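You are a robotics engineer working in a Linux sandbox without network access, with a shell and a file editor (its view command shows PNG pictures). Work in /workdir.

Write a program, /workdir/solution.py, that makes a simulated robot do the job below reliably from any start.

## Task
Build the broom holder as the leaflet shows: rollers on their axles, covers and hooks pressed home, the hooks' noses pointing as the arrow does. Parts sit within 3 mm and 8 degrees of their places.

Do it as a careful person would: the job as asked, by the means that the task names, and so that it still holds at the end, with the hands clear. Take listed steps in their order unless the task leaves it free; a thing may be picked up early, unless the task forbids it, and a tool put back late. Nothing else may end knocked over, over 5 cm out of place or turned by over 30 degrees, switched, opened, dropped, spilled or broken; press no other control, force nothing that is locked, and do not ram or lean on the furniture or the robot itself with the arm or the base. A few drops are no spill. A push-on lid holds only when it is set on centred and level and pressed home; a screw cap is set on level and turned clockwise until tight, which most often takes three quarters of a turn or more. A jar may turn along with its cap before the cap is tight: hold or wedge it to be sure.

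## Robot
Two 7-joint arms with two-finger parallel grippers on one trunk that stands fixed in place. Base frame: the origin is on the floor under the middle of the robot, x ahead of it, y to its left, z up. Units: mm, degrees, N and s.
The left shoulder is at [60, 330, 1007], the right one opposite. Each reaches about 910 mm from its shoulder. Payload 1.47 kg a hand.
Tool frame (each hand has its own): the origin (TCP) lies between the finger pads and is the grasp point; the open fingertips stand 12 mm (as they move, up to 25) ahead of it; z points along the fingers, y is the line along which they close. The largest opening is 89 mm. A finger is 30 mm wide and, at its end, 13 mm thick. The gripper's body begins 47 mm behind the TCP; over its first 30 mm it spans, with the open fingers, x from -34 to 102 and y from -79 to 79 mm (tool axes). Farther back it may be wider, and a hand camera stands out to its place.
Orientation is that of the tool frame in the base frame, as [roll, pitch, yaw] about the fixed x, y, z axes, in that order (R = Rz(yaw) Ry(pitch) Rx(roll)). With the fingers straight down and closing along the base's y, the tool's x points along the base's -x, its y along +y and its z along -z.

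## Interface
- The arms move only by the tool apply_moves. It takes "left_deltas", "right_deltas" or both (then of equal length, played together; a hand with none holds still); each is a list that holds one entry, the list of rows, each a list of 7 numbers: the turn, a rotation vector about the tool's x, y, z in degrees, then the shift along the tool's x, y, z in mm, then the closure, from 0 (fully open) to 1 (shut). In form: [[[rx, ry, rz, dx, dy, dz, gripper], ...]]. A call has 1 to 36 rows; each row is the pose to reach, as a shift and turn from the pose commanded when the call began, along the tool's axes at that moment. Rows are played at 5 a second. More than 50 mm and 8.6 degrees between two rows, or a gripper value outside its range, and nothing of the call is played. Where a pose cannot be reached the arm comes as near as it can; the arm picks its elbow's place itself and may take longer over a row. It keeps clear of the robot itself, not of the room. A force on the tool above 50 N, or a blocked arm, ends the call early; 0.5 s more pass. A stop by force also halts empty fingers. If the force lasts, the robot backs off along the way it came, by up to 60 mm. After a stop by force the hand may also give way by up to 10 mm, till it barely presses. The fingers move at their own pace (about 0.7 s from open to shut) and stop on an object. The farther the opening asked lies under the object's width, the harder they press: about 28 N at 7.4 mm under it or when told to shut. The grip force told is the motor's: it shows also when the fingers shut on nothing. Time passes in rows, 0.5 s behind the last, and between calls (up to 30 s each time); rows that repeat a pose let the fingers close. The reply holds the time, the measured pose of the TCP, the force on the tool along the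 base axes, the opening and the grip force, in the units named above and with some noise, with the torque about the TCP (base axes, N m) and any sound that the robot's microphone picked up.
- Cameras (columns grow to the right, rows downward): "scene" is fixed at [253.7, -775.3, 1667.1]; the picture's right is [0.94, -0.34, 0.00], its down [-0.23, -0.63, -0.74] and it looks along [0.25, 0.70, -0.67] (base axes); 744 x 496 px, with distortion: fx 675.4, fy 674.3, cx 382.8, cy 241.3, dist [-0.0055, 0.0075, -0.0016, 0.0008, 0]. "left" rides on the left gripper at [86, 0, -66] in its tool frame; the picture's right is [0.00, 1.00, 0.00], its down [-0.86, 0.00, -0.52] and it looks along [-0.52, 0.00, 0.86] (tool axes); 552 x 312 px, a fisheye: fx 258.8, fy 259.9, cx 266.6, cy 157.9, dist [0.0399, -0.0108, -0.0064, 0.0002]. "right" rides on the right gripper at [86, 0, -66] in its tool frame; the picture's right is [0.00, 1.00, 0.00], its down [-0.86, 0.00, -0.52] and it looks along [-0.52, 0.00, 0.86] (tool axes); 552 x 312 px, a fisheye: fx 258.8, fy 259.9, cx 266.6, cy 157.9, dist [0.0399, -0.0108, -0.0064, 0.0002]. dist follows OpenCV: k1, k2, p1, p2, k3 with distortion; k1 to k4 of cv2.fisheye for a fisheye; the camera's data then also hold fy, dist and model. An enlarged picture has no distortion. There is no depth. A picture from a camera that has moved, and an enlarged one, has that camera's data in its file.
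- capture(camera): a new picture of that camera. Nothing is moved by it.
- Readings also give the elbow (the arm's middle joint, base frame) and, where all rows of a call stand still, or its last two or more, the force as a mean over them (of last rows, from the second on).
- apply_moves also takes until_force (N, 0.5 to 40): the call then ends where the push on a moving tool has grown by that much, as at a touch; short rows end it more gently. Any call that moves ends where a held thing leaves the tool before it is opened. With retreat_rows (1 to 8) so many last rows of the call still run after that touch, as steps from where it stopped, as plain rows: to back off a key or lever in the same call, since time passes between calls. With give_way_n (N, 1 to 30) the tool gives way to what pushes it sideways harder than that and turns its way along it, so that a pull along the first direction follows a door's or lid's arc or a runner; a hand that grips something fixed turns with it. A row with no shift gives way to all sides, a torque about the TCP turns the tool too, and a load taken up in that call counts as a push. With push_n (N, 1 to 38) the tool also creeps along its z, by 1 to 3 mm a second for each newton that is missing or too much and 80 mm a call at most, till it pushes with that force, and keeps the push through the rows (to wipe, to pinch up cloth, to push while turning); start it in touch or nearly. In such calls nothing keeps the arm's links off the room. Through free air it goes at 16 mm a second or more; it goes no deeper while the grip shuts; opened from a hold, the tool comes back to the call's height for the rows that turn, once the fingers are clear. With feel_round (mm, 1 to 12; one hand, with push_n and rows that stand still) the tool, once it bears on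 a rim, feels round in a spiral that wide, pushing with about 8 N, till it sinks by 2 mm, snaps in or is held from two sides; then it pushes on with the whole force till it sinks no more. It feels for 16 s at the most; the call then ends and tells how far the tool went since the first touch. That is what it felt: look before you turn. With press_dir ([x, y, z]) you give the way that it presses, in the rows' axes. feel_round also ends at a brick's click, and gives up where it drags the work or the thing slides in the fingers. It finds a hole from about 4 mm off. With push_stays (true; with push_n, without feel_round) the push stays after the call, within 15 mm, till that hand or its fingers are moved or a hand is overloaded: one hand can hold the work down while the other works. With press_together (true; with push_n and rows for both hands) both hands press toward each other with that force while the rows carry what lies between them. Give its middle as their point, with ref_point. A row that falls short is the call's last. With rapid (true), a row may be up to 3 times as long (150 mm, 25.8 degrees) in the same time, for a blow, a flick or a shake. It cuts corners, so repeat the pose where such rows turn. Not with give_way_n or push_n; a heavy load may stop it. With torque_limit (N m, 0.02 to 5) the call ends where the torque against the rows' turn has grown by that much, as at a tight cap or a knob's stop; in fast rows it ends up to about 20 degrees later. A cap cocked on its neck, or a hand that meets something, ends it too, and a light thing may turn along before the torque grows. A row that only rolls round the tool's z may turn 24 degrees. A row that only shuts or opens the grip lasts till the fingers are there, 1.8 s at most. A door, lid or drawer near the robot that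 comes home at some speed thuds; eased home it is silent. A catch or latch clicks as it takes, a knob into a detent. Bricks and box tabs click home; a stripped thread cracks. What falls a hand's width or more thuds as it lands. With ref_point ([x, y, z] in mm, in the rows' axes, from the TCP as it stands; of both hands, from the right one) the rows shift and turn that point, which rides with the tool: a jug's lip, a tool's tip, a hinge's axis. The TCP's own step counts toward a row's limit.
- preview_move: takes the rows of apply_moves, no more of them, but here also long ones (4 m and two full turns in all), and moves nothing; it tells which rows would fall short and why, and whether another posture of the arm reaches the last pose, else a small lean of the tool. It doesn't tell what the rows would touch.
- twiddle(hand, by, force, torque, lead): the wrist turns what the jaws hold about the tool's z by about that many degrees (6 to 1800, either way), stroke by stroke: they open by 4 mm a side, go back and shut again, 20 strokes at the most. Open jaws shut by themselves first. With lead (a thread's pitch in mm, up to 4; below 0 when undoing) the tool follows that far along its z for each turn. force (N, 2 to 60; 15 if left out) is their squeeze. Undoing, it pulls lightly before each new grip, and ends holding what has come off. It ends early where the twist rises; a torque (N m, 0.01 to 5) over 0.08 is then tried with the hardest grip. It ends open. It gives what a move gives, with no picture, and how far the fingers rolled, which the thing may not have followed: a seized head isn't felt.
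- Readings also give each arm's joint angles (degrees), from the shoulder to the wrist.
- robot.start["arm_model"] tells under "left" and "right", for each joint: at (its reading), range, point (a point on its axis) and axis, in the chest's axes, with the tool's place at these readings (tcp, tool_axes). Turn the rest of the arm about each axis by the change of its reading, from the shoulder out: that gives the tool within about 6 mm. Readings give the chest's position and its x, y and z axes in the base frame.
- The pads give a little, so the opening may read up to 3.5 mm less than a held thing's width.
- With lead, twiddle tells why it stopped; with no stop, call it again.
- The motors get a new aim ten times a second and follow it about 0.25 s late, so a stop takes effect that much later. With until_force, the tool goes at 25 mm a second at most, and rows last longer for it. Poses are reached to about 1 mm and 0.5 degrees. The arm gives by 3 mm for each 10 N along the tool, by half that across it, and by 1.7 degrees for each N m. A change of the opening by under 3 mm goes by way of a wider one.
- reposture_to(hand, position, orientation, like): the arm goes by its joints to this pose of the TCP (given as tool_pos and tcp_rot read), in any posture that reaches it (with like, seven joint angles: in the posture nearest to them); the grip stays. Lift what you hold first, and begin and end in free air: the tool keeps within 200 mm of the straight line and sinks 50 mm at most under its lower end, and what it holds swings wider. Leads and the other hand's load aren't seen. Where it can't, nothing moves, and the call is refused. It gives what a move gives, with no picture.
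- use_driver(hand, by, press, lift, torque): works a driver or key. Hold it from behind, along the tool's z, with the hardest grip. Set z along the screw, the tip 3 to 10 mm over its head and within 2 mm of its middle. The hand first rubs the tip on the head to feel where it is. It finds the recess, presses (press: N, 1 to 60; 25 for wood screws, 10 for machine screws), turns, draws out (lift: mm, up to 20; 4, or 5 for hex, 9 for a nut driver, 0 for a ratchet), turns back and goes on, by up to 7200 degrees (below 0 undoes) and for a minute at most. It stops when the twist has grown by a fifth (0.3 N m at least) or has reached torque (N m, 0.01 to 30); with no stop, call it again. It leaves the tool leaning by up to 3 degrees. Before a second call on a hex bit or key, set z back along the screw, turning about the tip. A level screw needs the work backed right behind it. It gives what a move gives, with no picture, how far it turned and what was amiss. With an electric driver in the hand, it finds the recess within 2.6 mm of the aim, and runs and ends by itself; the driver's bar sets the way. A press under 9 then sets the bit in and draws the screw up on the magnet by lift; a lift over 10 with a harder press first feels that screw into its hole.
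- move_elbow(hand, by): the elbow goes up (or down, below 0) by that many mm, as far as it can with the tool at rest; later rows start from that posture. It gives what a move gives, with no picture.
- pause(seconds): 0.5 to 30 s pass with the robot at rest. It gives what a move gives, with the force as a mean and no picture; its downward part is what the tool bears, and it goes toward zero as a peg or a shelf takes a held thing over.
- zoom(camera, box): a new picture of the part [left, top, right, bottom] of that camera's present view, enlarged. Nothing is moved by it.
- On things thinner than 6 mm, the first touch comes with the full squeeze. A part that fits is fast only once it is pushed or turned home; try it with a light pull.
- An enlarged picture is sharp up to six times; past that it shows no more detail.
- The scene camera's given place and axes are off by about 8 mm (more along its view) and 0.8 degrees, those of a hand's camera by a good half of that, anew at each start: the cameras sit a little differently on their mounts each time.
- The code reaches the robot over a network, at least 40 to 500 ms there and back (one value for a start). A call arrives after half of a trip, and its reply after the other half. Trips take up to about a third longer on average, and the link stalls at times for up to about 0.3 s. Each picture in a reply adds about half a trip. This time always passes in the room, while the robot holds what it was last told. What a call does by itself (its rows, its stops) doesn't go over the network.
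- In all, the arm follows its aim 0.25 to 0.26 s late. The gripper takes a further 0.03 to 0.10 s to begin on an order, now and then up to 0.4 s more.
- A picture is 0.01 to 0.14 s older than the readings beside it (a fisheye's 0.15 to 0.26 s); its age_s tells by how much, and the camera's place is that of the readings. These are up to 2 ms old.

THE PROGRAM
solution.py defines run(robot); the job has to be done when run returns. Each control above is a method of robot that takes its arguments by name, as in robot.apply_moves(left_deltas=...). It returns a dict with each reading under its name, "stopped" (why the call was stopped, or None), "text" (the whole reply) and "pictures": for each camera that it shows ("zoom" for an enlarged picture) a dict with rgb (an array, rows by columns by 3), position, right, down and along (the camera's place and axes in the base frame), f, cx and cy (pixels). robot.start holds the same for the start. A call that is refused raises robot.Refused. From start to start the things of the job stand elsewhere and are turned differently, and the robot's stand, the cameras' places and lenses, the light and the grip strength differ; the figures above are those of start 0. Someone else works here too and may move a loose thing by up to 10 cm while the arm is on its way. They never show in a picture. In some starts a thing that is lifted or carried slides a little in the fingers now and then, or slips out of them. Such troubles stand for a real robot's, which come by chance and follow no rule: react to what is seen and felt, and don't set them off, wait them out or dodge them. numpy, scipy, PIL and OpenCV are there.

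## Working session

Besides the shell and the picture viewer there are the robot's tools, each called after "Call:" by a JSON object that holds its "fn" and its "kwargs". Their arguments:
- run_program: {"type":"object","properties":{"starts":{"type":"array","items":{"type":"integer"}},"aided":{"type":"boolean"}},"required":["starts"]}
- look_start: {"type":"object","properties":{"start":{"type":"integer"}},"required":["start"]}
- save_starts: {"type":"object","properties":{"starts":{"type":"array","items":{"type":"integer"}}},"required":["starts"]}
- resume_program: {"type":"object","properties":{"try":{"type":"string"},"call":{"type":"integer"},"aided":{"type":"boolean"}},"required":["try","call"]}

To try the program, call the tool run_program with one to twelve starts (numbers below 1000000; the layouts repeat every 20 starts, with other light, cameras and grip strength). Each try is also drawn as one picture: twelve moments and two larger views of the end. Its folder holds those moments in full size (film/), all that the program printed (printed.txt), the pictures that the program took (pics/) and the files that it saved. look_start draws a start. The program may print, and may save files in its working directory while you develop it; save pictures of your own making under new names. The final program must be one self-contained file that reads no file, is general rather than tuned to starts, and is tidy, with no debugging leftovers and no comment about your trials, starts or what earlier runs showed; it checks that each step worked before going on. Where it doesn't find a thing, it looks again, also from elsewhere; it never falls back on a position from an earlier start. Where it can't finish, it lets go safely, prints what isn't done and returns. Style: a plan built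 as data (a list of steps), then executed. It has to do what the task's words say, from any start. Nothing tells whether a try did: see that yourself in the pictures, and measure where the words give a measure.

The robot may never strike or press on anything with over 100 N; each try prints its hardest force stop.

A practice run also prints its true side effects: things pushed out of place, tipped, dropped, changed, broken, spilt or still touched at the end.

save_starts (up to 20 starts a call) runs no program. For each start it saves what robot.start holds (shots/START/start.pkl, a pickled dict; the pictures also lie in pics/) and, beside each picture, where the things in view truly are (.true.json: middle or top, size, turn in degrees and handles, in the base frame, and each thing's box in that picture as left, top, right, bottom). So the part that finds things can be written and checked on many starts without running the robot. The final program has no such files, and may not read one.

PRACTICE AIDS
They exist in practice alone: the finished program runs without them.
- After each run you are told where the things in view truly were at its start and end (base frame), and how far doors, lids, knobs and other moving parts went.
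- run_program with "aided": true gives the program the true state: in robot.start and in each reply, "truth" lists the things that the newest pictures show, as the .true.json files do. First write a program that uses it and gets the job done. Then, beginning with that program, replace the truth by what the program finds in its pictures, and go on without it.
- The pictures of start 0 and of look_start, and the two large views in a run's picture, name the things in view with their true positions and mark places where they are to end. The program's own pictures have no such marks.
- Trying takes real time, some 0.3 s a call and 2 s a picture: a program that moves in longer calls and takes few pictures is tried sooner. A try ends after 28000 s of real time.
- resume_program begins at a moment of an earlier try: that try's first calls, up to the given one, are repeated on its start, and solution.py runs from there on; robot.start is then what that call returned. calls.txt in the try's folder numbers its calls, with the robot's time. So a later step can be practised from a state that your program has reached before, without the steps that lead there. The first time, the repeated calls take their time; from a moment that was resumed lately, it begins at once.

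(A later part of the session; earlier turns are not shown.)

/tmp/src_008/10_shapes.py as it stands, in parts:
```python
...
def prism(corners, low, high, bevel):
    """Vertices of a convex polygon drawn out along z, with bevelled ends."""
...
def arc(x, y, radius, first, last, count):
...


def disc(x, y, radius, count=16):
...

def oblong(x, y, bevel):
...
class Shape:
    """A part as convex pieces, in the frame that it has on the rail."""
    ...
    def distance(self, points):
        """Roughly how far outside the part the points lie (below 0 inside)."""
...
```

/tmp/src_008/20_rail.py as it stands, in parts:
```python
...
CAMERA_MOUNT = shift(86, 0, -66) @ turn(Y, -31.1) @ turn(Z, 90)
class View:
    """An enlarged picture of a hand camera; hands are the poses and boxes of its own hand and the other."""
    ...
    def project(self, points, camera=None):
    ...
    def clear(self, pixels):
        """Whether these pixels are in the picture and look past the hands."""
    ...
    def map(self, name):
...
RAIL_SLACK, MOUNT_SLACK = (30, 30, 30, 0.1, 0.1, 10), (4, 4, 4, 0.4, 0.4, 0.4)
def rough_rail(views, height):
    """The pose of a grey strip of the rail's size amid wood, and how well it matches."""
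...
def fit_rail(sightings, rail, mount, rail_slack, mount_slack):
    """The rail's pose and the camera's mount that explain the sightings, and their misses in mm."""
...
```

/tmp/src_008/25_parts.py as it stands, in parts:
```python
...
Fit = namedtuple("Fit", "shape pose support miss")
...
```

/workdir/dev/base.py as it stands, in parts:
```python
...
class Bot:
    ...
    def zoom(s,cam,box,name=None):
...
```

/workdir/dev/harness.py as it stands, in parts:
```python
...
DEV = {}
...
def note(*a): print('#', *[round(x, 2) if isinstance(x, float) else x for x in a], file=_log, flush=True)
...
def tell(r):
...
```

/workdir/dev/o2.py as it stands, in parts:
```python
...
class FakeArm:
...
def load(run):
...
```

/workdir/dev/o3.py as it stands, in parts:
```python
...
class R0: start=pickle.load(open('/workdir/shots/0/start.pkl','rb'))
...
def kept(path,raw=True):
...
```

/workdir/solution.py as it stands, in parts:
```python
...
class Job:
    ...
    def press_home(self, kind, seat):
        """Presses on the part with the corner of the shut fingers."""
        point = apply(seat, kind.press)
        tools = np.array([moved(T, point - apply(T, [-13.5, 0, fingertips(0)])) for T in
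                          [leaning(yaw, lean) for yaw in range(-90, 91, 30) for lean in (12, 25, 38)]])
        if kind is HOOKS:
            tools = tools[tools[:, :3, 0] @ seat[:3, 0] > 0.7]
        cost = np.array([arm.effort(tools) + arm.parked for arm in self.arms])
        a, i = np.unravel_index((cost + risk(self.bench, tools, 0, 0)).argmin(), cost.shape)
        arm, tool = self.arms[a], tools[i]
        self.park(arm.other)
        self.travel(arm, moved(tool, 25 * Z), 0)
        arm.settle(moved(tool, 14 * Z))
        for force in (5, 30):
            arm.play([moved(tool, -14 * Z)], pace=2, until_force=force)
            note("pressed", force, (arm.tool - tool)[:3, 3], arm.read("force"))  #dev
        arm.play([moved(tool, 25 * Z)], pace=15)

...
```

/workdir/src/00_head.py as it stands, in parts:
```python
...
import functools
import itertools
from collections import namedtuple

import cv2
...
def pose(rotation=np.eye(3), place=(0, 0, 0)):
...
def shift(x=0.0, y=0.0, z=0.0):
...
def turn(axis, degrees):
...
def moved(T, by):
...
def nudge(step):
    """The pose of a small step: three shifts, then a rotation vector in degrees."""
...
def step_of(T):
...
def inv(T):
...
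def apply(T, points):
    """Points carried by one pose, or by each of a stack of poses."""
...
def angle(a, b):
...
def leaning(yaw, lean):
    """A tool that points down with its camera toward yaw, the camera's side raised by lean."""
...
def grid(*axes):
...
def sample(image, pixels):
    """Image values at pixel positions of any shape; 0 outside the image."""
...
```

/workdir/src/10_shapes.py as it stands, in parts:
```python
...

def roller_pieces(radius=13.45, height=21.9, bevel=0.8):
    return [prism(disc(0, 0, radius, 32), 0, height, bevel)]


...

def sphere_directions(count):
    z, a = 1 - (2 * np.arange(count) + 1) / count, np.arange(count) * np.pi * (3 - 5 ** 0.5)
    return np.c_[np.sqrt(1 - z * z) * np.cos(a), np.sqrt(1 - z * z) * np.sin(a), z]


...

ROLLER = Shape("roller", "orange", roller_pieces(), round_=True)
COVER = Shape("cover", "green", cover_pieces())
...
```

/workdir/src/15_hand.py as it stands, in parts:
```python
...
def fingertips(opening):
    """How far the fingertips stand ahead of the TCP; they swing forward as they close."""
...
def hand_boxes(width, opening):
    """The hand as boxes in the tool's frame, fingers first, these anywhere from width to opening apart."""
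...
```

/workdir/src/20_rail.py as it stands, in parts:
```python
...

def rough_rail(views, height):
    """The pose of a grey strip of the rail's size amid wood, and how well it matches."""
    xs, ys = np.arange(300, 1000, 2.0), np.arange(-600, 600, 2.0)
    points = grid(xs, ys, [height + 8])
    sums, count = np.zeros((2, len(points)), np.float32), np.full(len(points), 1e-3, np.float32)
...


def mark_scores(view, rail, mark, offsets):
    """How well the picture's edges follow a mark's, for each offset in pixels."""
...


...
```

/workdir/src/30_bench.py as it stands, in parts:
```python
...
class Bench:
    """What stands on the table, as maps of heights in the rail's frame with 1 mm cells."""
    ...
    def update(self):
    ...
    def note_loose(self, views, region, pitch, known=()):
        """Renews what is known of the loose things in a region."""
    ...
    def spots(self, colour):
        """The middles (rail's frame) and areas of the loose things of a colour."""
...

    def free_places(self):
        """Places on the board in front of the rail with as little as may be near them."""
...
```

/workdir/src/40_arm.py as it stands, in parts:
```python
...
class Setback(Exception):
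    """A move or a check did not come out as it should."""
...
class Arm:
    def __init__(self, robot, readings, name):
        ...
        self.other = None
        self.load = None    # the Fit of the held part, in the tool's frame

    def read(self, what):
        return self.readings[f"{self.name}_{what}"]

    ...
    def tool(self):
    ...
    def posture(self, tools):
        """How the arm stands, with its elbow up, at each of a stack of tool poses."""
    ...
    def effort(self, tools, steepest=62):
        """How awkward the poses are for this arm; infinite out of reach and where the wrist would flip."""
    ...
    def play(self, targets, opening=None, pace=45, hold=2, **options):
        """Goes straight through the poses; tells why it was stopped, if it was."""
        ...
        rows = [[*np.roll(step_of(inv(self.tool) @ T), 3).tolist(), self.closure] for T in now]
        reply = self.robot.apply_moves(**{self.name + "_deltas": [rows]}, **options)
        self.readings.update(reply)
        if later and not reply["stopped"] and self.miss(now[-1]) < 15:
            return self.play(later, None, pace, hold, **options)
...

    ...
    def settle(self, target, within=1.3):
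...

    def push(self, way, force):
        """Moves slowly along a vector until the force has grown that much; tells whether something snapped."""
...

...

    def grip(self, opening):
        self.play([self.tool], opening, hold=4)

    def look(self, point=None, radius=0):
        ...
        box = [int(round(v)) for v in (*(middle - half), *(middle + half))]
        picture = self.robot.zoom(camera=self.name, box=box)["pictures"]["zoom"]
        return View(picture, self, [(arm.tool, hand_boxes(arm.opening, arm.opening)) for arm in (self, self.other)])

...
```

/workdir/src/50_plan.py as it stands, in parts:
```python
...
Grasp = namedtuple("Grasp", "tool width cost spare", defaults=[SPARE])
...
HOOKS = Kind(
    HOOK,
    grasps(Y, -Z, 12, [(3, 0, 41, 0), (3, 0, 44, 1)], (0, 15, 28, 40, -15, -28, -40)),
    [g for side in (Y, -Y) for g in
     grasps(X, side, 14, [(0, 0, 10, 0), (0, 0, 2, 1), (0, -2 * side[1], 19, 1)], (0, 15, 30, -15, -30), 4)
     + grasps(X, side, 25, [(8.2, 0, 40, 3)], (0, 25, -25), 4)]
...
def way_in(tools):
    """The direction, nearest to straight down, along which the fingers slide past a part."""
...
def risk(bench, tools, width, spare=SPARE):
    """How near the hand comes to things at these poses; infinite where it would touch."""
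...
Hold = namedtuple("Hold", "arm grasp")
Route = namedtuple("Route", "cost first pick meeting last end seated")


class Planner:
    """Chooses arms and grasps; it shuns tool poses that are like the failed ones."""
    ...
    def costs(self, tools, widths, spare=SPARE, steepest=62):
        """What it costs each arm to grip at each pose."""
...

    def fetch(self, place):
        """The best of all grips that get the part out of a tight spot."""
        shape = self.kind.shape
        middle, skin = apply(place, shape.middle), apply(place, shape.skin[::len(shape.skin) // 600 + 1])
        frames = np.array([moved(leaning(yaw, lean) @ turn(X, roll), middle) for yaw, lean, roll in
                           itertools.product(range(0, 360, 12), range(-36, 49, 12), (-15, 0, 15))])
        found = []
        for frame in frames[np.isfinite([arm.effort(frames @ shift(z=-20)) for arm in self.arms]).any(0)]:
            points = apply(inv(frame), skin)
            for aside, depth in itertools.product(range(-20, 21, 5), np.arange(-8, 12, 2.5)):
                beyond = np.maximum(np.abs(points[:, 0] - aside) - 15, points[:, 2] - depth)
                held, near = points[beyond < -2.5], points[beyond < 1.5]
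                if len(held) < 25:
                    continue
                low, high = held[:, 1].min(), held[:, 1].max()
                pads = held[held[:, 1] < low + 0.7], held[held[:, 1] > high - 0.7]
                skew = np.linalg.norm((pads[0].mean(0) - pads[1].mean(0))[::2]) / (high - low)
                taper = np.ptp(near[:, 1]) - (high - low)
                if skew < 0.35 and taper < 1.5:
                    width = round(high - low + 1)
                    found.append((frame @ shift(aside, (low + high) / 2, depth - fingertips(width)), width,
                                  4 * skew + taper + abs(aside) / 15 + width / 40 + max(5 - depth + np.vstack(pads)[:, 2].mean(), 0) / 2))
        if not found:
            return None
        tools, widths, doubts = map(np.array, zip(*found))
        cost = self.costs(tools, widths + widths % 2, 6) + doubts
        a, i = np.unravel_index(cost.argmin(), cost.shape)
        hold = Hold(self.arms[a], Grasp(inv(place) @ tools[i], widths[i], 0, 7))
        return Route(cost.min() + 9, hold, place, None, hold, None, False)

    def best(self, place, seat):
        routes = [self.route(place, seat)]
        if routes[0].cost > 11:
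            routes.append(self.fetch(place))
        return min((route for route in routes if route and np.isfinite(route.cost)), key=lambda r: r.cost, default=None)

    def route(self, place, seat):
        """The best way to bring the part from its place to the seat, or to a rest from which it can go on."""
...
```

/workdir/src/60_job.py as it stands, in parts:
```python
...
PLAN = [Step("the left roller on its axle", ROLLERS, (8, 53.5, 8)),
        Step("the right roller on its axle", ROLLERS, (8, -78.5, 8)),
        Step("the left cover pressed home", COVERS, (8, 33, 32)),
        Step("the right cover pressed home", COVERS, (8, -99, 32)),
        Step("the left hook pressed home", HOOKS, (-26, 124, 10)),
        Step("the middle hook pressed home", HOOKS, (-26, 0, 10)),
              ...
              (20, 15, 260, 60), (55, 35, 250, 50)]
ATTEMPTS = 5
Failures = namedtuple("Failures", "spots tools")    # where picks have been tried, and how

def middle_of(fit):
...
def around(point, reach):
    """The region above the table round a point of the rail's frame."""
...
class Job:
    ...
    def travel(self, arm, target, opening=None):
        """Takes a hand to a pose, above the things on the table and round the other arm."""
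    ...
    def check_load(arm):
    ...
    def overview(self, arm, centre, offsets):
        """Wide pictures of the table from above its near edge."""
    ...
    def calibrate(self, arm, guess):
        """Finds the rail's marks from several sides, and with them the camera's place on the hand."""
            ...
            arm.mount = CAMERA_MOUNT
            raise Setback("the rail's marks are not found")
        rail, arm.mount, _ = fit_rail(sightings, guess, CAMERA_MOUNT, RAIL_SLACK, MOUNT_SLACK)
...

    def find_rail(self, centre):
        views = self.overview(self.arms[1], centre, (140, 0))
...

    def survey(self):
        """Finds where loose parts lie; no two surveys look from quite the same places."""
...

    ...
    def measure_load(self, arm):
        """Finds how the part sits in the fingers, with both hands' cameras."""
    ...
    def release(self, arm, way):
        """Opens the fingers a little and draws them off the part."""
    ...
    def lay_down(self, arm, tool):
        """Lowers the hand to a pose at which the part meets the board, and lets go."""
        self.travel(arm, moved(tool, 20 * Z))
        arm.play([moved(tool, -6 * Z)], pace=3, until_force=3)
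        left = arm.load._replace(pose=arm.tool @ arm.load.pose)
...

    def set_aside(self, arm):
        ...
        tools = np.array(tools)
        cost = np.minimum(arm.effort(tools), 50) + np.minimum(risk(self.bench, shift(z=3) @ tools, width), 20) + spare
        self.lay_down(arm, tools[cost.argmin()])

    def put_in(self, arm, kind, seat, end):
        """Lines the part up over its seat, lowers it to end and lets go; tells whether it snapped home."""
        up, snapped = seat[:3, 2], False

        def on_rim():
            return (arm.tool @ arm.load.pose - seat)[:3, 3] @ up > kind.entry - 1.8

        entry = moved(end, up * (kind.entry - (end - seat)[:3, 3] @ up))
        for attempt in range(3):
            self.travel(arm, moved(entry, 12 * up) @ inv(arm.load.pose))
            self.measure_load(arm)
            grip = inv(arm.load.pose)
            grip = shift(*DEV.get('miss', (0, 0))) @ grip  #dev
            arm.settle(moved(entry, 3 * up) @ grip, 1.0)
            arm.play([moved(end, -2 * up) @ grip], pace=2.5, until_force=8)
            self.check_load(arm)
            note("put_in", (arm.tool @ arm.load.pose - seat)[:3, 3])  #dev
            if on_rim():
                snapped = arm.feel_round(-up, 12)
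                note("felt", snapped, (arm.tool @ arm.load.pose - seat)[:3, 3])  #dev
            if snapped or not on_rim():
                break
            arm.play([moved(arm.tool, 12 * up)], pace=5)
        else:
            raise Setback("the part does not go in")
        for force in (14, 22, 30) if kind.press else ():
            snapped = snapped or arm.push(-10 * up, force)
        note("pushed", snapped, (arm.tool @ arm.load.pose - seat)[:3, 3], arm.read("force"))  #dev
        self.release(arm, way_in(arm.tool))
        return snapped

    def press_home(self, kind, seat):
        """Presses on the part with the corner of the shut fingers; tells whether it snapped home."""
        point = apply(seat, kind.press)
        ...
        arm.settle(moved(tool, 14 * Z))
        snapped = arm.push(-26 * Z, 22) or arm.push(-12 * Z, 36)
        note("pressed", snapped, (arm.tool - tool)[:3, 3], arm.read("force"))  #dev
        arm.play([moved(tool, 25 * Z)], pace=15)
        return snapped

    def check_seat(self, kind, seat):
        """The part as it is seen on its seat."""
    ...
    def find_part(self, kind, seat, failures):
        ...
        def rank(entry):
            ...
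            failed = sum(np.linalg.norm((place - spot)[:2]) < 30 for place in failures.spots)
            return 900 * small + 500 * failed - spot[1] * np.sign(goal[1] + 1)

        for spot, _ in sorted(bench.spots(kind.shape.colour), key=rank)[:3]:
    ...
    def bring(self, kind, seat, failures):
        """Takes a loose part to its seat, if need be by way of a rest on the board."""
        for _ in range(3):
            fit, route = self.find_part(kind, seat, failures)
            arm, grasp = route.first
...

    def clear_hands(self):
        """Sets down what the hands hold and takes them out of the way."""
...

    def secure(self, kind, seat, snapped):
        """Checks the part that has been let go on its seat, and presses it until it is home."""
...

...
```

```bash
cd /workdir && python - <<'EOF'
p='src/50_plan.py'; s=open(p).read()
old=s[s.index("    def fetch(self, place):"):s.index("    def route(self, place, seat):")]
new='''    def fetch(self, place):
        """The best of all grips, sure or not, that get the part out of a tight spot."""
        shape = self.kind.shape
        middle, skin = apply(place, shape.middle), apply(place, shape.skin[::len(shape.skin) // 600 + 1])
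        frames = np.array([moved(leaning(yaw, lean) @ turn(X, roll), middle) for yaw, lean, roll in
                           itertools.product(range(0, 360, 12), range(-36, 49, 12), (-15, 0, 15))])
        found = []
        for frame in frames[np.isfinite([arm.effort(frames @ shift(z=-20)) for arm in self.arms]).any(0)]:
            points = apply(inv(frame), skin)
            for aside, depth in itertools.product(range(-25, 26, 5), np.arange(-10, 12, 2.5)):
                beyond = np.maximum(np.abs(points[:, 0] - aside) - 15, points[:, 2] - depth)
                held, near = points[beyond < -2], points[beyond < 1.5]
                if len(held) < 15:
                    continue
                low, high = held[:, 1].min(), held[:, 1].max()
                pads = held[held[:, 1] < low + 0.7], held[held[:, 1] > high - 0.7]
                skew = np.linalg.norm((pads[0].mean(0) - pads[1].mean(0))[::2]) / (high - low)
                taper, shallow = np.ptp(near[:, 1]) - (high - low), 5 - depth + np.vstack(pads)[:, 2].mean()
                if skew < 0.6 and taper < 4:
                    low, high = near[:, 1].min(), near[:, 1].max()
                    width = 2 * round((high - low + 1) / 2)
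                    found.append((frame @ shift(aside, (low + high) / 2, depth - fingertips(width)), width,
                                  20 * skew ** 2 + taper + abs(aside) / 15 + width / 40 + max(shallow, 0) / 2))
        tools, widths, doubts = map(np.array, zip(*found))
        cost = self.costs(tools, widths, 6) + doubts
        a, i = np.unravel_index(cost.argmin(), cost.shape)
        hold = Hold(self.arms[a], Grasp(inv(place) @ tools[i], widths[i], 0, 7))
        return Route(cost.min() + FETCHING, hold, place, None, hold, None, False)

    def best(self, place, seat):
        route = self.route(place, seat)
        if route.cost > FETCHING + 2 and np.isfinite([arm.effort(moved(leaning(0, 0), place[:3, 3])[None]) for arm in self.arms]).any():
            route = min(route, self.fetch(place), key=lambda r: r.cost)
        return route if np.isfinite(route.cost) else None

'''
s=s.replace(old,new).replace('''Route = namedtuple("Route", "cost first pick meeting last end seated")
''','''Route = namedtuple("Route", "cost first pick meeting last end seated")
FETCHING = 20    # what it costs to only fetch a part out, which does not bring it any nearer to its seat
''')
open(p,'w').write(s)
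EOF
cat > /tmp/d2.py <<'EOF'
exec(open('/workdir/dev/o3.py').read())
job=Job(R0)
for k in (39,28):
    f,V,B,t,d=kept(f'/workdir/runs/010_start18/k{k:03d}_examine.pkl'); t0=time.time()
    P=Planner(B,job.arms,HOOKS,[]); r=P.fetch(f.pose); print(tell(r), time.time()-t0, (inv(B.rail)@f.pose).round(2), r.first.grasp.tool.round(2))
EOF
python /tmp/d2.py
```

```text
inf l:w16  FETCH lean 15 3.6775197982788086 [[   0.38   -0.02    0.93  -14.31]
 [   0.02    1.      0.01 -121.22]
 [  -0.93    0.02    0.38   12.37]
 [   0.      0.      0.      1.  ]] [[  0.38  -0.26   0.89 -27.29]
 [ -0.02  -0.96  -0.28   6.42]
 [  0.93   0.09  -0.37  11.31]
 [  0.     0.     0.     1.  ]]
inf l:w46  FETCH lean 19 4.627130746841431 [[  0.93   0.03   0.36 -81.  ]
 [  0.36  -0.02  -0.93 -62.55]
 [ -0.02   1.    -0.03   8.7 ]
 [  0.     0.     0.     1.  ]] [[ 0.92 -0.3  -0.26 -2.35]
 [-0.18  0.27 -0.94 20.38]
 [ 0.36  0.91  0.2  16.54]
 [ 0.    0.    0.    1.  ]]
```

```bash
cd /workdir && cat > /tmp/d2.py <<'EOF'
exec(open('/workdir/dev/o3.py').read())
job=Job(R0)
for k in (39,28):
    f,V,B,t,d=kept(f'/workdir/runs/010_start18/k{k:03d}_examine.pkl'); t0=time.time()
    B.note_loose(V, around(apply(inv(B.rail), middle_of(f)), 45), 2, [f])
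    P=Planner(B,job.arms,HOOKS,[]); r=P.fetch(f.pose); print(tell(r), time.time()-t0, (inv(B.rail)@f.pose).round(2), r.first.grasp.tool.round(2))
    print(tell(P.route(f.pose,B.rail@shift(-26,0,10))))
EOF
python /tmp/d2.py
```

```text
28.3 r:w18  FETCH lean 15 3.638890027999878 [[   0.38   -0.02    0.93  -14.31]
 [   0.02    1.      0.01 -121.22]
 [  -0.93    0.02    0.38   12.37]
 [   0.      0.      0.      1.  ]] [[  0.29   0.01   0.96 -12.2 ]
 [ -0.6   -0.78   0.19 -12.06]
 [  0.74  -0.63  -0.22  55.62]
 [  0.     0.     0.     1.  ]]
inf l:0  seat lean 68/0 z 772
21.5 l:w14  FETCH lean 0 5.074497699737549 [[  0.93   0.03   0.36 -81.  ]
 [  0.36  -0.02  -0.93 -62.55]
 [ -0.02   1.    -0.03   8.7 ]
 [  0.     0.     0.     1.  ]] [[-0.05 -1.    0.02 -1.29]
 [ 0.03 -0.02 -1.   24.64]
 [ 1.   -0.05  0.03 18.16]
 [ 0.    0.    0.    1.  ]]
inf l:0  seat lean 92/0 z 772
```

```bash
cd /workdir && cat dev/o2.py; cat dev/t_rail2.py | head -30; head -12 runs/010_start18/calls.txt | cut -c1-200; ls runs/010_start18/pics | head; cat runs/010_start18/pics/$(ls runs/010_start18/pics | grep json | head -4 | tail -1)
```

```text
import os; os.environ['OMP_NUM_THREADS']='1'; os.environ['OPENBLAS_NUM_THREADS']='1'
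import sys,glob,pickle,time,json; sys.path.insert(0,'/workdir')
from mont import mont
for _f in sorted(glob.glob('/workdir/src/*.py')): exec(compile(open(_f).read(),_f,'exec'))
np.set_printoptions(suppress=True,precision=2,linewidth=200)
class FakeArm:
    def __init__(s,name): s.mount=CAMERA_MOUNT.copy(); s.name=name
def reading_pose(r,h): return pose(Rotation.from_euler('xyz',r[h+'_tcp_rot'],degrees=True).as_matrix(),r[h+'_tool_pos'])
def load(run):
    L=pickle.load(open((glob.glob(f'/workdir/runs/{run}/log.pkl') or glob.glob(f'/workdir/runs/{run}*/log.pkl'))[0],'rb'))
    arms={h:FakeArm(h) for h in ('left','right')}; V={}; truth=None
    for k,e in L:
        if k=='zoom' and e['cam']!='scene':
            r=e['reading']; v=View(e['pic'],arms[e['cam']],[(reading_pose(r,h),hand_boxes(r[h+'_grip_width'],r[h+'_grip_width'])) for h in sorted(arms,key=lambda h:h!=e['cam'])]); V[e['name']]=v
        if k=='truth': truth=e
    return V,arms,truth
def draw(view,fits,r=40,size=260,centre=None):
    c3=apply(fits[0].pose,fits[0].shape.middle) if centre is None else centre; c=view.project(c3); k=size/2/(r*view.scale(c3))
    M=np.array([[k,0,size/2-k*c[0]],[0,k,size/2-k*c[1]]]); im=cv2.warpAffine(view.rgb[...,::-1],M,(size,size))
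    for f in fits:
        P,_=outline(f.shape.pieces,lambda p:view.project(apply(f.pose,p)),1.5*view.scale(c3))
        for q in view.project(apply(f.pose,P))@M[:,:2].T+M[:,2]: cv2.circle(im,tuple(int(a) for a in np.round(q*8)),6,(255,0,255),-1,cv2.LINE_AA,3)
    return im
exec(open('/workdir/dev/o2.py').read())
cal=pickle.load(open('/workdir/dev/cal006.pkl','rb'))
sets=[]
for s in [0,2,3,6,7,8,9,12,13,15,17,18]:
    V,arms,truth=load(f'006_start{s}'); tr=[x for x in truth if 'rail' in x['name']][0]['centre']
    for h in ('left','right'):
        rail,arms[h].mount=cal[s,h]; S=[]
        for k,v in V.items():
            if k.startswith(h+'_rail'): S+=sight_marks(v,rail,1.5); v.rgb=None; v.maps={}
        idx=np.array([[np.allclose(m.point,x.point) for m in MARKS].index(True) for x in S])
        sets.append(dict(s=s,h=h,tr=tr,idx=idx,tools=np.array([x.view.tool for x in S]),seen=np.array([(x.pixel-x.view.centre)/x.view.f for x in S]),score=np.array([x.score for x in S]),x=np.r_[rail[:3,3],0,step_of(inv(CAMERA_MOUNT)@arms[h].mount)]))
P=np.array([m.point for m in MARKS])
def miss(d,x,P):
    cams=d['tools']@CAMERA_MOUNT@nudge(x[4:]); W=apply(shift(*x[:3])@turn(Z,x[3]),P[d['idx']])
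    p=np.einsum('nji,nj->ni',cams[:,:3,:3],W-cams[:,:3,3]); return (p[:,:2]/p[:,2:]-d['seen'])*250
for it in range(8):
    for d in sets: d['x']=least_squares(lambda x:np.r_[miss(d,x,P).ravel(),x[4:]*.25/np.array([4,4,4,.4,.4,.4])],d['x'],loss='cauchy',f_scale=.4).x
    P=least_squares(lambda p:np.concatenate([miss(d,d['x'],p.reshape(-1,3)).ravel() for d in sets]),P.ravel(),loss='cauchy',f_scale=.4).x.reshape(-1,3)
print(P)
E=np.array([d['x'][:4]-np.r_[d['tr'][:2],762,0] for d in sets]); print(E[0::2].mean(0),E[0::2].std(0),E[1::2].mean(0),E[1::2].std(0))
R=np.concatenate([miss(d,d['x'],P) for d in sets]); I=np.concatenate([d['idx'] for d in sets]); Sc=np.concatenate([d['score'] for d in sets]); n=np.linalg.norm(R,axis=1)
for i in range(8): print(i,np.percentile(n[I==i],[50,90,97]),np.percentile(Sc[I==i],[3,10,50]))
print(np.percentile(Sc[n>1],[10,50,90]),(n>1).mean())
1 6.3 s apply_moves
2 7.7 s move_elbow
3 14.0 s apply_moves
4 14.1 s zoom
5 16.0 s apply_moves
6 16.2 s zoom
7 22.1 s apply_moves
8 22.3 s zoom
9 26.2 s apply_moves
10 28.0 s move_elbow
11 28.1 s zoom
12 31.1 s apply_moves
000_left.json
000_left.png
000_right.json
000_right.png
000_scene.json
000_scene.png
006_zoom.json
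006_zoom.png
008_zoom.json
008_zoom.png
{"position": [457.0, -138.9, 1139.9], "right": [0.0034, -1.0, 0.0007], "down": [-0.9816, -0.0035, -0.1908], "along": [0.1908, -0.0, -0.9816], "f": 348.0, "cx": 254.0, "cy": 280.4, "age_s": 0.196}
```

```bash
cd /workdir && cat > /tmp/d3.py <<'EOF'
exec(open('/workdir/dev/o3.py').read())
for s in (17,18,3,7):
    V=[]
    for f in sorted(glob.glob(f'/workdir/runs/010_start{s}/pics/*zoom.png'))[:2]:
        j=json.load(open(f[:-3]+'json')); a=FakeArm('r')
        cam=pose(np.c_[j['right'],j['down'],j['along']],j['position']); tool=cam@inv(CAMERA_MOUNT)
        V.append(View(dict(rgb=cv2.imread(f)[...,::-1].copy(),f=j['f'],cx=j['cx'],cy=j['cy']),a,[(tool,hand_boxes(89,89))]))
    t=time.time(); print(s,[(h,round(float(rough_rail(V,h)[1]),2)) for h in range(700,830,12)],time.time()-t)
EOF
python /tmp/d3.py
```

```text
17 [(700, 0.7), (712, 0.78), (724, 0.88), (736, 0.93), (748, 0.99), (760, 1.0), (772, 0.98), (784, 0.95), (796, 0.9), (808, 0.83), (820, 0.77)] 23.37665867805481
18 [(700, 0.63), (712, 0.7), (724, 0.79), (736, 0.87), (748, 0.94), (760, 0.97), (772, 0.96), (784, 0.94), (796, 0.89), (808, 0.83), (820, 0.77)] 23.942875385284424
3 [(700, 0.63), (712, 0.69), (724, 0.77), (736, 0.84), (748, 0.91), (760, 0.96), (772, 0.97), (784, 0.94), (796, 0.9), (808, 0.84), (820, 0.79)] 22.918142080307007
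7 [(700, 0.58), (712, 0.66), (724, 0.73), (736, 0.82), (748, 0.9), (760, 0.96), (772, 0.97), (784, 0.97), (796, 0.94), (808, 0.88), (820, 0.83)] 20.321059942245483
```

```bash
cd /workdir && cp -r src src_010 && python - <<'EOF'
def edit(p,*pairs):
    s=open(p).read()
    for a,b in pairs:
        if isinstance(a,tuple):
            i=s.index(a[0]); j=s.index(a[1],i) if a[1] else len(s); s=s[:i]+b+s[j:]
        else:
            assert s.count(a)==1,(p,a,s.count(a)); s=s.replace(a,b)
    open(p,'w').write(s)
open('/workdir/dev/ed.py','w').write('''def edit(p,*pairs):
    p='/workdir/src/'+p; s=open(p).read()
    for a,b in pairs:
        if isinstance(a,tuple):
            i=s.index(a[0]); j=s.index(a[1],i) if a[1] else len(s); s=s[:i]+b+s[j:]
        else:
            assert s.count(a)==1,(p,a,s.count(a)); s=s.replace(a,b)
    open(p,'w').write(s)
''')
exec(open('/workdir/dev/ed.py').read())
edit('10_shapes.py',
(("def roller_pieces","def sphere_directions"),""),
(("ROLLER = Shape(",None),'''ROLLER = Shape("roller", "orange", [prism(disc(0, 0, 13.45, 32), 0, 21.9, 0.8)], round_=True)
COVER = Shape("cover", "green", [
    prism(np.vstack([arc(11.2, 20.2, 11.8, 0, 90, 7), arc(-11.2, 20.2, 11.8, 90, 180, 7),               # plate
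                     arc(-19, -5, 4, 180, 270, 4), arc(19, -5, 4, 270, 360, 4)]), 0, 10.1, 1.3),
    *[prism(disc(x, 0, 3, 10), -9, 1, 0.9) for x in (-14, 14)]])                                        # pegs
HOOK = Shape("hook", "green", [
    prism(oblong(3.9, 3.9, 0.5), 0, 12.1, 1.2),                                                         # peg
    prism(oblong(6.9, 6.9, 0.5), 10.1, 13.8, 0.5),                                                      # collar
    prism(oblong(4.3, 5.8, 0.5), 12.8, 44.2, 0.3),                                                      # stem
    apply(turn(X, 90), prism([(-4.3, 37.1), (4.3, 37.1), (20.8, 44.3), (20.8, 48.6), (0, 46.3),         # nose
                              (-4.3, 44.2)], -6, 6, 0.5))])
'''))
edit('20_rail.py',
(("def rough_rail","def mark_scores"),'''def match_strip(views, height, yaws):
    """How well a grey strip of the rail's size amid wood is seen at a height, and its pose."""
    xs, ys = np.arange(300, 1000, 2.0), np.arange(-600, 600, 2.0)
    points = grid(xs, ys, [height + 8])
    sums, count = np.zeros((2, len(points)), np.float32), np.full(len(points), 1e-3, np.float32)
    for view in views:
        pixels = view.project(points)
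        seen = view.clear(pixels)
        sums += [sample(view.map(name), pixels) * seen for name in ("wood", "grey")]
        count += seen
    wood, grey = (sums / count).reshape(2, len(xs), len(ys))
    cells = grid(*[np.arange(-160, 161, 2.0)] * 2, [0])
    best = (-1, None, None)
    for yaw in yaws:
        beyond = (np.abs(apply(turn(Z, -yaw), cells)[:, :2]) - [40, 140]).max(1).reshape(161, 161)
        inside, rim = np.float32(beyond < -2), np.float32((beyond > 2) & (beyond < 16))
        match = (cv2.filter2D(grey * (1 - wood), -1, inside / inside.sum(), borderType=cv2.BORDER_CONSTANT)
                 * cv2.filter2D(wood, -1, rim / rim.sum(), borderType=cv2.BORDER_CONSTANT))
        i, j = np.unravel_index(match.argmax(), match.shape)
        if match[i, j] > best[0]:
            best = (match[i, j], yaw, shift(xs[i], ys[j], height) @ turn(Z, yaw))
    return best


def rough_rail(views, near_height):
    """How well the rail is seen in wide pictures, and roughly where."""
    yaw = match_strip(views, near_height, range(-90, 90, 3))[1]
    heights = near_height + np.arange(-90, 91, 10)
    matches = np.array([match_strip(views, height, [yaw])[0] for height in heights])
    height = np.average(heights, weights=np.maximum(matches - matches.max() + 0.1, 0))
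    return match_strip(views, height, yaw + np.arange(-3, 4))[::2]


'''))
edit('40_arm.py',
('''    def read(self, what):
''','''    def order(self, control, **arguments):
        try:
            reply = getattr(self.robot, control)(**arguments)
        except self.robot.Refused as refusal:
            raise Setback(f"{control} is refused: {refusal}") from refusal
        self.readings.update(reply)
        self.snapped = self.snapped or bool(re.search("heard:.*snap", reply["text"]))
        return reply

    def read(self, what):
'''),
('''        self.load = None    # the Fit of the held part, in the tool's frame
''','''        self.load = None        # the Fit of the held part, in the tool's frame
        self.snapped = False    # whether a part has been heard to snap home under this hand
'''),
('''        reply = self.robot.apply_moves(**{self.name + "_deltas": [rows]}, **options)
        self.readings.update(reply)
''','''        reply = self.order("apply_moves", **{self.name + "_deltas": [rows]}, **options)
'''),
(("    def push(self, way, force):","    def grip(self"),'''    def push_home(self, way, forces):
        """Pushes along a vector, each time with more force, until the part snaps home."""
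        for force in forces:
            if not self.snapped:
                self.play([moved(self.tool, way)], pace=2, until_force=force)

    def feel_round(self, direction, force):
        """Feels for a hole with what the hand holds and pushes it in."""
        self.play([self.tool], feel_round=4, push_n=force, press_dir=(direction @ self.tool[:3, :3]).tolist())

    def raise_elbow(self):
        if np.linalg.norm(self.posture(self.tool[None]).elbow - self.read("elbow")) > 100:
            with contextlib.suppress(Setback):
                self.order("move_elbow", hand=self.name, by=200)

    def unwind(self):
        """Brings joints that have wandered back to a plain posture; only for use in free air."""
        if np.abs(self.read("joint angles"))[[0, 2, 4]].max() > 75:
            with contextlib.suppress(Setback):
                self.order("reposture_to", hand=self.name, position=self.read("tool_pos"),
                           orientation=self.read("tcp_rot"), like=[0, -30, 0, 140, 0, 55, 0])

'''),
('''self.robot.zoom(camera=self.name, box=box)["pictures"]["zoom"]''','''self.order("zoom", camera=self.name, box=box)["pictures"]["zoom"]'''))
edit('00_head.py',("import itertools\n","import itertools\nimport re\n"))
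edit('50_plan.py',
('''        tools, widths, doubts = map(np.array, zip(*found))
''','''        if not found:
            return NO_ROUTE
        tools, widths, doubts = map(np.array, zip(*found))
'''),
(("        if route.cost > FETCHING + 2 and","            route = min("),"        if route.cost > FETCHING + 2:\n"),
("FETCHING = 20 ","NO_ROUTE = Route(np.inf, *[None] * 6)\nFETCHING = 20 "))
edit('60_job.py',
("ATTEMPTS = 5\n","LOOKOUTS = [(640, 0, 760), (560, -120, 760), (700, 150, 760), (600, 60, 800)]    # where to look for the rail\nATTEMPTS = 6\n"),
(("    def find_rail(self, centre):","    def survey(self):"),'''    def measure_rail(self, centre):
        match, guess = rough_rail(self.overview(self.arms[1], centre, (140, 0)), centre[2])
        note("rough", match, step_of(guess))  #dev
        if match < 0.5:
            raise Setback("it is not seen")
        self.bench = Bench(guess)
        (first, second), sightings = zip(*[self.calibrate(arm, guess) for arm in self.arms[::-1]])
        if np.linalg.norm(step_of(inv(first) @ second)) > 5:
            raise Setback("the two cameras disagree")
        rail = first @ nudge(step_of(inv(first) @ second) / 2)
        for arm, seen in zip(self.arms[::-1], sightings):
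            _, arm.mount, misses = fit_rail(seen, rail, CAMERA_MOUNT, [0.1, 0.1, 0.1, 0.03, 0.03, 0.1], MOUNT_SLACK)
            note("mount", arm.name, step_of(inv(CAMERA_MOUNT) @ arm.mount), len(seen), np.percentile(misses, [50, 90]))  #dev
        self.bench = Bench(rail)
        note("rail", step_of(rail), step_of(inv(first) @ second))  #dev

    def find_rail(self):
        """Finds the rail, looking from other places if need be; tells whether it is found."""
        for centre in np.array(LOOKOUTS, float):
            try:
                self.measure_rail(centre)
                return True
            except Setback as setback:
                print("finding the rail:", setback)
        return False

'''),
('''raise Setback("the rail's marks are not found")''','''raise Setback("its marks are not seen")'''),
("self.travel(arm, moved(tool, 20 * Z))\n        arm.play([moved(tool, -6 * Z)], pace=3, until_force=3)",
 "self.travel(arm, moved(tool, 35 * Z))\n        arm.play([moved(tool, -8 * Z)], pace=3, until_force=3)"),
("cost = np.minimum(arm.effort(tools), 50) + np.minimum(risk(self.bench, shift(z=3) @ tools, width), 20) + spare\n",
 "cost = np.minimum(arm.effort(tools), 50) + np.minimum(risk(self.bench, shift(z=3) @ tools, width), 20) + spare\n        cost += self.chance.uniform(0, 0.5, len(cost))\n"),
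(("    def put_in(self","    def press_home("),'''    def put_in(self, arm, kind, seat, end):
        """Lines the part up over its seat, lowers it to end, pushes it home and lets go."""
        up = seat[:3, 2]
        entry = moved(end, up * (kind.entry - (end - seat)[:3, 3] @ up))

        def on_rim():
            self.check_load(arm)
            return not arm.snapped and (arm.tool @ arm.load.pose - seat)[:3, 3] @ up > kind.entry - 1.8

        for attempt in range(3):
            self.travel(arm, moved(entry, 12 * up) @ inv(arm.load.pose))
            self.measure_load(arm)
            grip = inv(arm.load.pose)
            grip = shift(*DEV.get('miss', (0, 0))) @ grip  #dev
            arm.settle(moved(entry, 3 * up) @ grip, 1.0)
            arm.play([moved(end, -2 * up) @ grip], pace=2.5, until_force=8)
            note("put_in", (arm.tool @ arm.load.pose - seat)[:3, 3])  #dev
            if on_rim():
                arm.feel_round(-up, 20 if kind.press else 10)
                note("felt", arm.snapped, (arm.tool @ arm.load.pose - seat)[:3, 3])  #dev
            if on_rim():
                self.measure_load(arm)
            if not on_rim():
                break
            arm.play([moved(arm.tool, 12 * up)], pace=5)
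        else:
            raise Setback("the part does not go in")
        if kind.press:
            arm.push_home(-10 * up, (14, 22, 30))
        note("pushed", arm.snapped, (arm.tool @ arm.load.pose - seat)[:3, 3], arm.read("force"))  #dev
        self.release(arm, way_in(arm.tool))

'''),
('''"""Presses on the part with the corner of the shut fingers; tells whether it snapped home."""''','''"""Presses on the part with the corner of the shut fingers."""'''),
('''        snapped = arm.push(-26 * Z, 22) or arm.push(-12 * Z, 36)
        note("pressed", snapped,''','''        arm.snapped = False
        arm.push_home(-26 * Z, (22, 36))
        note("pressed", arm.snapped,'''),
('''        arm.play([moved(tool, 25 * Z)], pace=15)
        return snapped
''','''        arm.play([moved(tool, 25 * Z)], pace=15)
'''),
('''            return 900 * small + 500 * failed - spot[1] * np.sign(goal[1] + 1)
''','''            in_the_way = np.linalg.norm((goal - spot)[:2]) < 40
            return 900 * small + 500 * failed - 1200 * in_the_way - spot[1] * np.sign(goal[1] + 1)
'''),
("        for _ in range(3):\n            fit, route = self.find_part","        for _ in range(5):\n            fit, route = self.find_part"),
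(("    def secure(self",None),'''    def secure(self, kind, seat):
        """Tells whether the part is home on its seat, after pressing it there if need be."""
        for presses in range(3):
            fit, snapped = self.check_seat(kind, seat), any(arm.snapped for arm in self.arms)
            if fit.support < 0.5:
                return snapped
            offset = np.linalg.norm(middle_of(fit) - apply(seat, kind.shape.middle))
            if offset < 2.2 and angle(fit.pose[:3, 2], seat[:3, 2]) < 5 and (snapped or presses or not kind.press):
                return True
            if not kind.press or presses == 2:
                return snapped
            self.press_home(kind, seat)

    def attempt(self, kind, seat, failures, first):
        if not first:
            self.clear_hands()
            if self.secure(kind, seat):
                return
        if not (first and self.bench.spots(kind.shape.colour)):
            self.survey()
        self.bring(kind, seat, failures)
        if not self.secure(kind, seat):
            raise Setback("the part does not sit as it should")

    def carry_out(self, step):
        """Does one step of the plan and tells whether it is seen to be done."""
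        note("=====", step.what)  #dev
        seat, failures = self.bench.rail @ shift(*step.seat), Failures([], [])
        for arm in self.arms:
            arm.snapped = False
        for attempt in range(ATTEMPTS):
            try:
                self.attempt(step.kind, seat, failures, first=not attempt)
            except Setback as setback:
                note("SETBACK", setback)  #dev
                print(f"{step.what}: {setback}")
            else:
                self.bench.note_mounted(Fit(step.kind.shape, seat, 1, 0))
                return True
        return False


def run(robot):
    job, steps = Job(robot), list(PLAN)
    if job.find_rail():
        while steps and job.carry_out(steps[0]):
            steps.pop(0)
    for _ in range(3):
        with contextlib.suppress(Setback):
            job.clear_hands()
    for step in steps:
        print("not done:", step.what)
'''))
edit('30_bench.py',
('''    def free_places(self):''','''    def note_mounted(self, fit):
        """Counts a part as built in, and no longer among the loose things."""
        loose = self.loose[fit.shape.colour]
        self.loose[fit.shape.colour] = loose[fit.shape.distance(apply(inv(fit.pose) @ self.rail, loose)) > 8]
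        self.mounted.append(fit)
        self.update()

    def free_places(self):'''))
EOF
./build.sh dev && python - <<'EOF'
exec(open('/workdir/dev/o3.py').read())
import importlib.util
old={}
for f in sorted(glob.glob('/workdir/src_010/[01]*.py')): exec(open(f).read(),old)
for n in ('ROLLER','COVER','HOOK'): print(np.abs(old[n].vertices-globals()[n].vertices).max())
print(HOOK.distance(np.zeros((0,3))).shape)
for s in (17,18,3,7):
    V=[]
    for f in sorted(glob.glob(f'/workdir/runs/010_start{s}/pics/*zoom.png'))[:2]:
        j=json.load(open(f[:-3]+'json')); a=FakeArm('r')
        cam=pose(np.c_[j['right'],j['down'],j['along']],j['position']); tool=cam@inv(CAMERA_MOUNT)
        V.append(View(dict(rgb=cv2.imread(f)[...,::-1].copy(),f=j['f'],cx=j['cx'],cy=j['cy']),a,[(tool,hand_boxes(89,89))]))
    t=time.time(); m,g=rough_rail(V,760); print(s,m,step_of(g),time.time()-t)
EOF
```

```text
1628 solution.py
0.0
0.0
0.0
(0,)
17 0.99568546 [596.    60.   761.26   0.     0.     0.  ] 4.356373071670532
18 0.97253 [696.   120.   765.86   0.     0.     0.  ] 3.832115411758423
3 0.9656327 [636.    70.   771.26   0.     0.     0.  ] 3.579568386077881
7 0.9716144 [640.    68.   776.39   0.     0.     0.  ] 3.381256103515625
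```

```bash
cd /workdir && python - <<'EOF'
exec(open('/workdir/dev/ed.py').read())
edit('20_rail.py',("[height + 8])","[height + 12])"))
edit('40_arm.py',
('''        self.snapped = self.snapped or bool(re.search("heard:.*snap", reply["text"]))
''','''        self.snaps += bool(re.search("heard:.*snap", reply["text"]))
'''),
('''        self.snapped = False    # whether a part has been heard to snap home under this hand
''','''        self.snaps = 0          # how often the present part has been heard to snap under this hand
'''),
('''        for force in forces:
            if not self.snapped:
''','''        before = self.snaps
        for force in forces:
            if self.snaps == before:
'''))
edit('60_job.py',
("return not arm.snapped and","return not arm.snaps and"),
('note("felt", arm.snapped','note("felt", arm.snaps'),
("        if kind.press:\n            arm.push_home","        if kind.press and not arm.snaps:\n            arm.push_home"),
('note("pushed", arm.snapped','note("pushed", arm.snaps'),
("        arm.snapped = False\n        arm.push_home","        arm.push_home"),
('note("pressed", arm.snapped','note("pressed", arm.snaps'),
("            arm.snapped = False\n","            arm.snaps = 0\n"),
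(("    def secure(self","    def attempt("),'''    def secure(self, kind, seat):
        """Tells whether the part is home on its seat, after pressing it there if need be."""
        for presses in range(3):
            if presses:
                self.press_home(kind, seat)
            fit, snapped = self.check_seat(kind, seat), any(arm.snaps for arm in self.arms)
            if fit.support < 0.5:
                return snapped
            offset = np.linalg.norm(middle_of(fit) - apply(seat, kind.shape.middle))
            in_place = offset < 2.2 and angle(fit.pose[:3, 2], seat[:3, 2]) < 5
            if not kind.press:
                return in_place
            if in_place and (snapped or (presses and offset < 1.2)):
                return True
        if not snapped and offset < kind.entry - 2:
            raise Setback("the part is stuck short of home")
        return snapped

'''))
EOF
cat > /tmp/miss.py <<'EOF'
DEV['miss'] = (1.5, 2.0)
EOF
./build.sh dev /tmp/miss.py
```

```text
1634 solution.py
```

Call:
{"fn": "run_program", "kwargs": {"starts": [7,0], "aided": true}}

```text
start 7: the program ran to its end; ended at 1733 s after 765 calls; force stops 0; side effects: none; picture: runs/011_start7/film.png
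truly, at the start (base frame, mm): orange roller middle [638.0, 467.0, 761.0], turned 6.0 degrees; orange roller middle [721.0, 286.0, 762.0], turned -83.0 degrees; green roller cover middle [528.0, 468.0, 756.0], turned 110.0 degrees; green roller cover middle [555.0, 304.0, 768.0], turned 135.0 degrees; green hook middle [515.0, -208.0, 769.0], turned 7.0 degrees; green hook middle [511.0, 59.0, 769.0], turned -65.0 degrees; green hook middle [680.0, -253.0, 769.0], turned -73.0 degrees; holder kit board middle [595.0, 70.0, 763.0], turned -90.0 degrees; holder rail middle [640.0, 70.0, 778.0], turned -90.0 degrees; holder leaflet middle [852.0, -130.0, 883.0], turned -98.0 degrees; white post middle [735.0, 410.0, 759.0], turned -178.0 degrees; bell foot middle [732.0, 521.0, 781.0], turned -91.0 degrees
truly, at the end (base frame, mm): orange roller middle [648.0, 123.0, 781.0], turned 179.0 degrees; orange roller middle [648.0, -8.0, 781.0], turned -12.0 degrees; green roller cover middle [648.0, -18.0, 794.0], turned -91.0 degrees; green roller cover middle [648.0, 114.0, 794.0], turned -91.0 degrees; green hook middle [621.0, 70.0, 796.0], turned -89.0 degrees; green hook middle [621.0, 194.0, 796.0], turned -90.0 degrees; green hook middle [620.0, -56.0, 797.0], turned -91.0 degrees; bell foot middle [732.0, 521.0, 781.0], turned -91.0 degrees; white post middle [735.0, 410.0, 759.0], turned -178.0 degrees
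the right roller on its axle: the part does not come to lie well
the right roller on its axle: the part does not come to lie well
the right roller on its axle: the part does not come to lie well

start 0: the program ran to its end; ended at 1100 s after 521 calls; force stops 2, the hardest at 52 N; side effects: none; picture: runs/011_start0/film.png
truly, at the start (base frame, mm): orange roller middle [494.0, 348.0, 773.0], turned -32.0 degrees; orange roller middle [638.0, 200.0, 773.0], turned -74.0 degrees; green roller cover middle [697.0, 250.0, 768.0], turned 17.0 degrees; green roller cover middle [538.0, 423.0, 756.0], turned 177.0 degrees; green hook middle [549.0, -201.0, 769.0], turned -8.0 degrees; green hook middle [674.0, -210.0, 769.0], turned -146.0 degrees; green hook middle [677.0, -253.0, 769.0], turned -72.0 degrees; holder kit board middle [595.0, 20.0, 763.0], turned -90.0 degrees; holder rail middle [640.0, 20.0, 778.0], turned -90.0 degrees
truly, at the end (base frame, mm): orange roller middle [648.0, 74.0, 781.0], turned -163.0 degrees; orange roller middle [648.0, -58.0, 781.0], turned 101.0 degrees; green roller cover middle [647.0, 64.0, 795.0], turned -90.0 degrees; green roller cover middle [647.0, -68.0, 794.0], turned -90.0 degrees; green hook middle [620.0, 144.0, 797.0], turned -90.0 degrees; green hook middle [619.0, -104.0, 797.0], turned -90.0 degrees; green hook middle [621.0, 20.0, 796.0], turned -89.0 degrees; bell foot middle [732.0, 471.0, 781.0], turned -91.0 degrees; white post middle [735.0, 360.0, 759.0], turned -178.0 degrees
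the left cover pressed home: the part does not sit as it should
```

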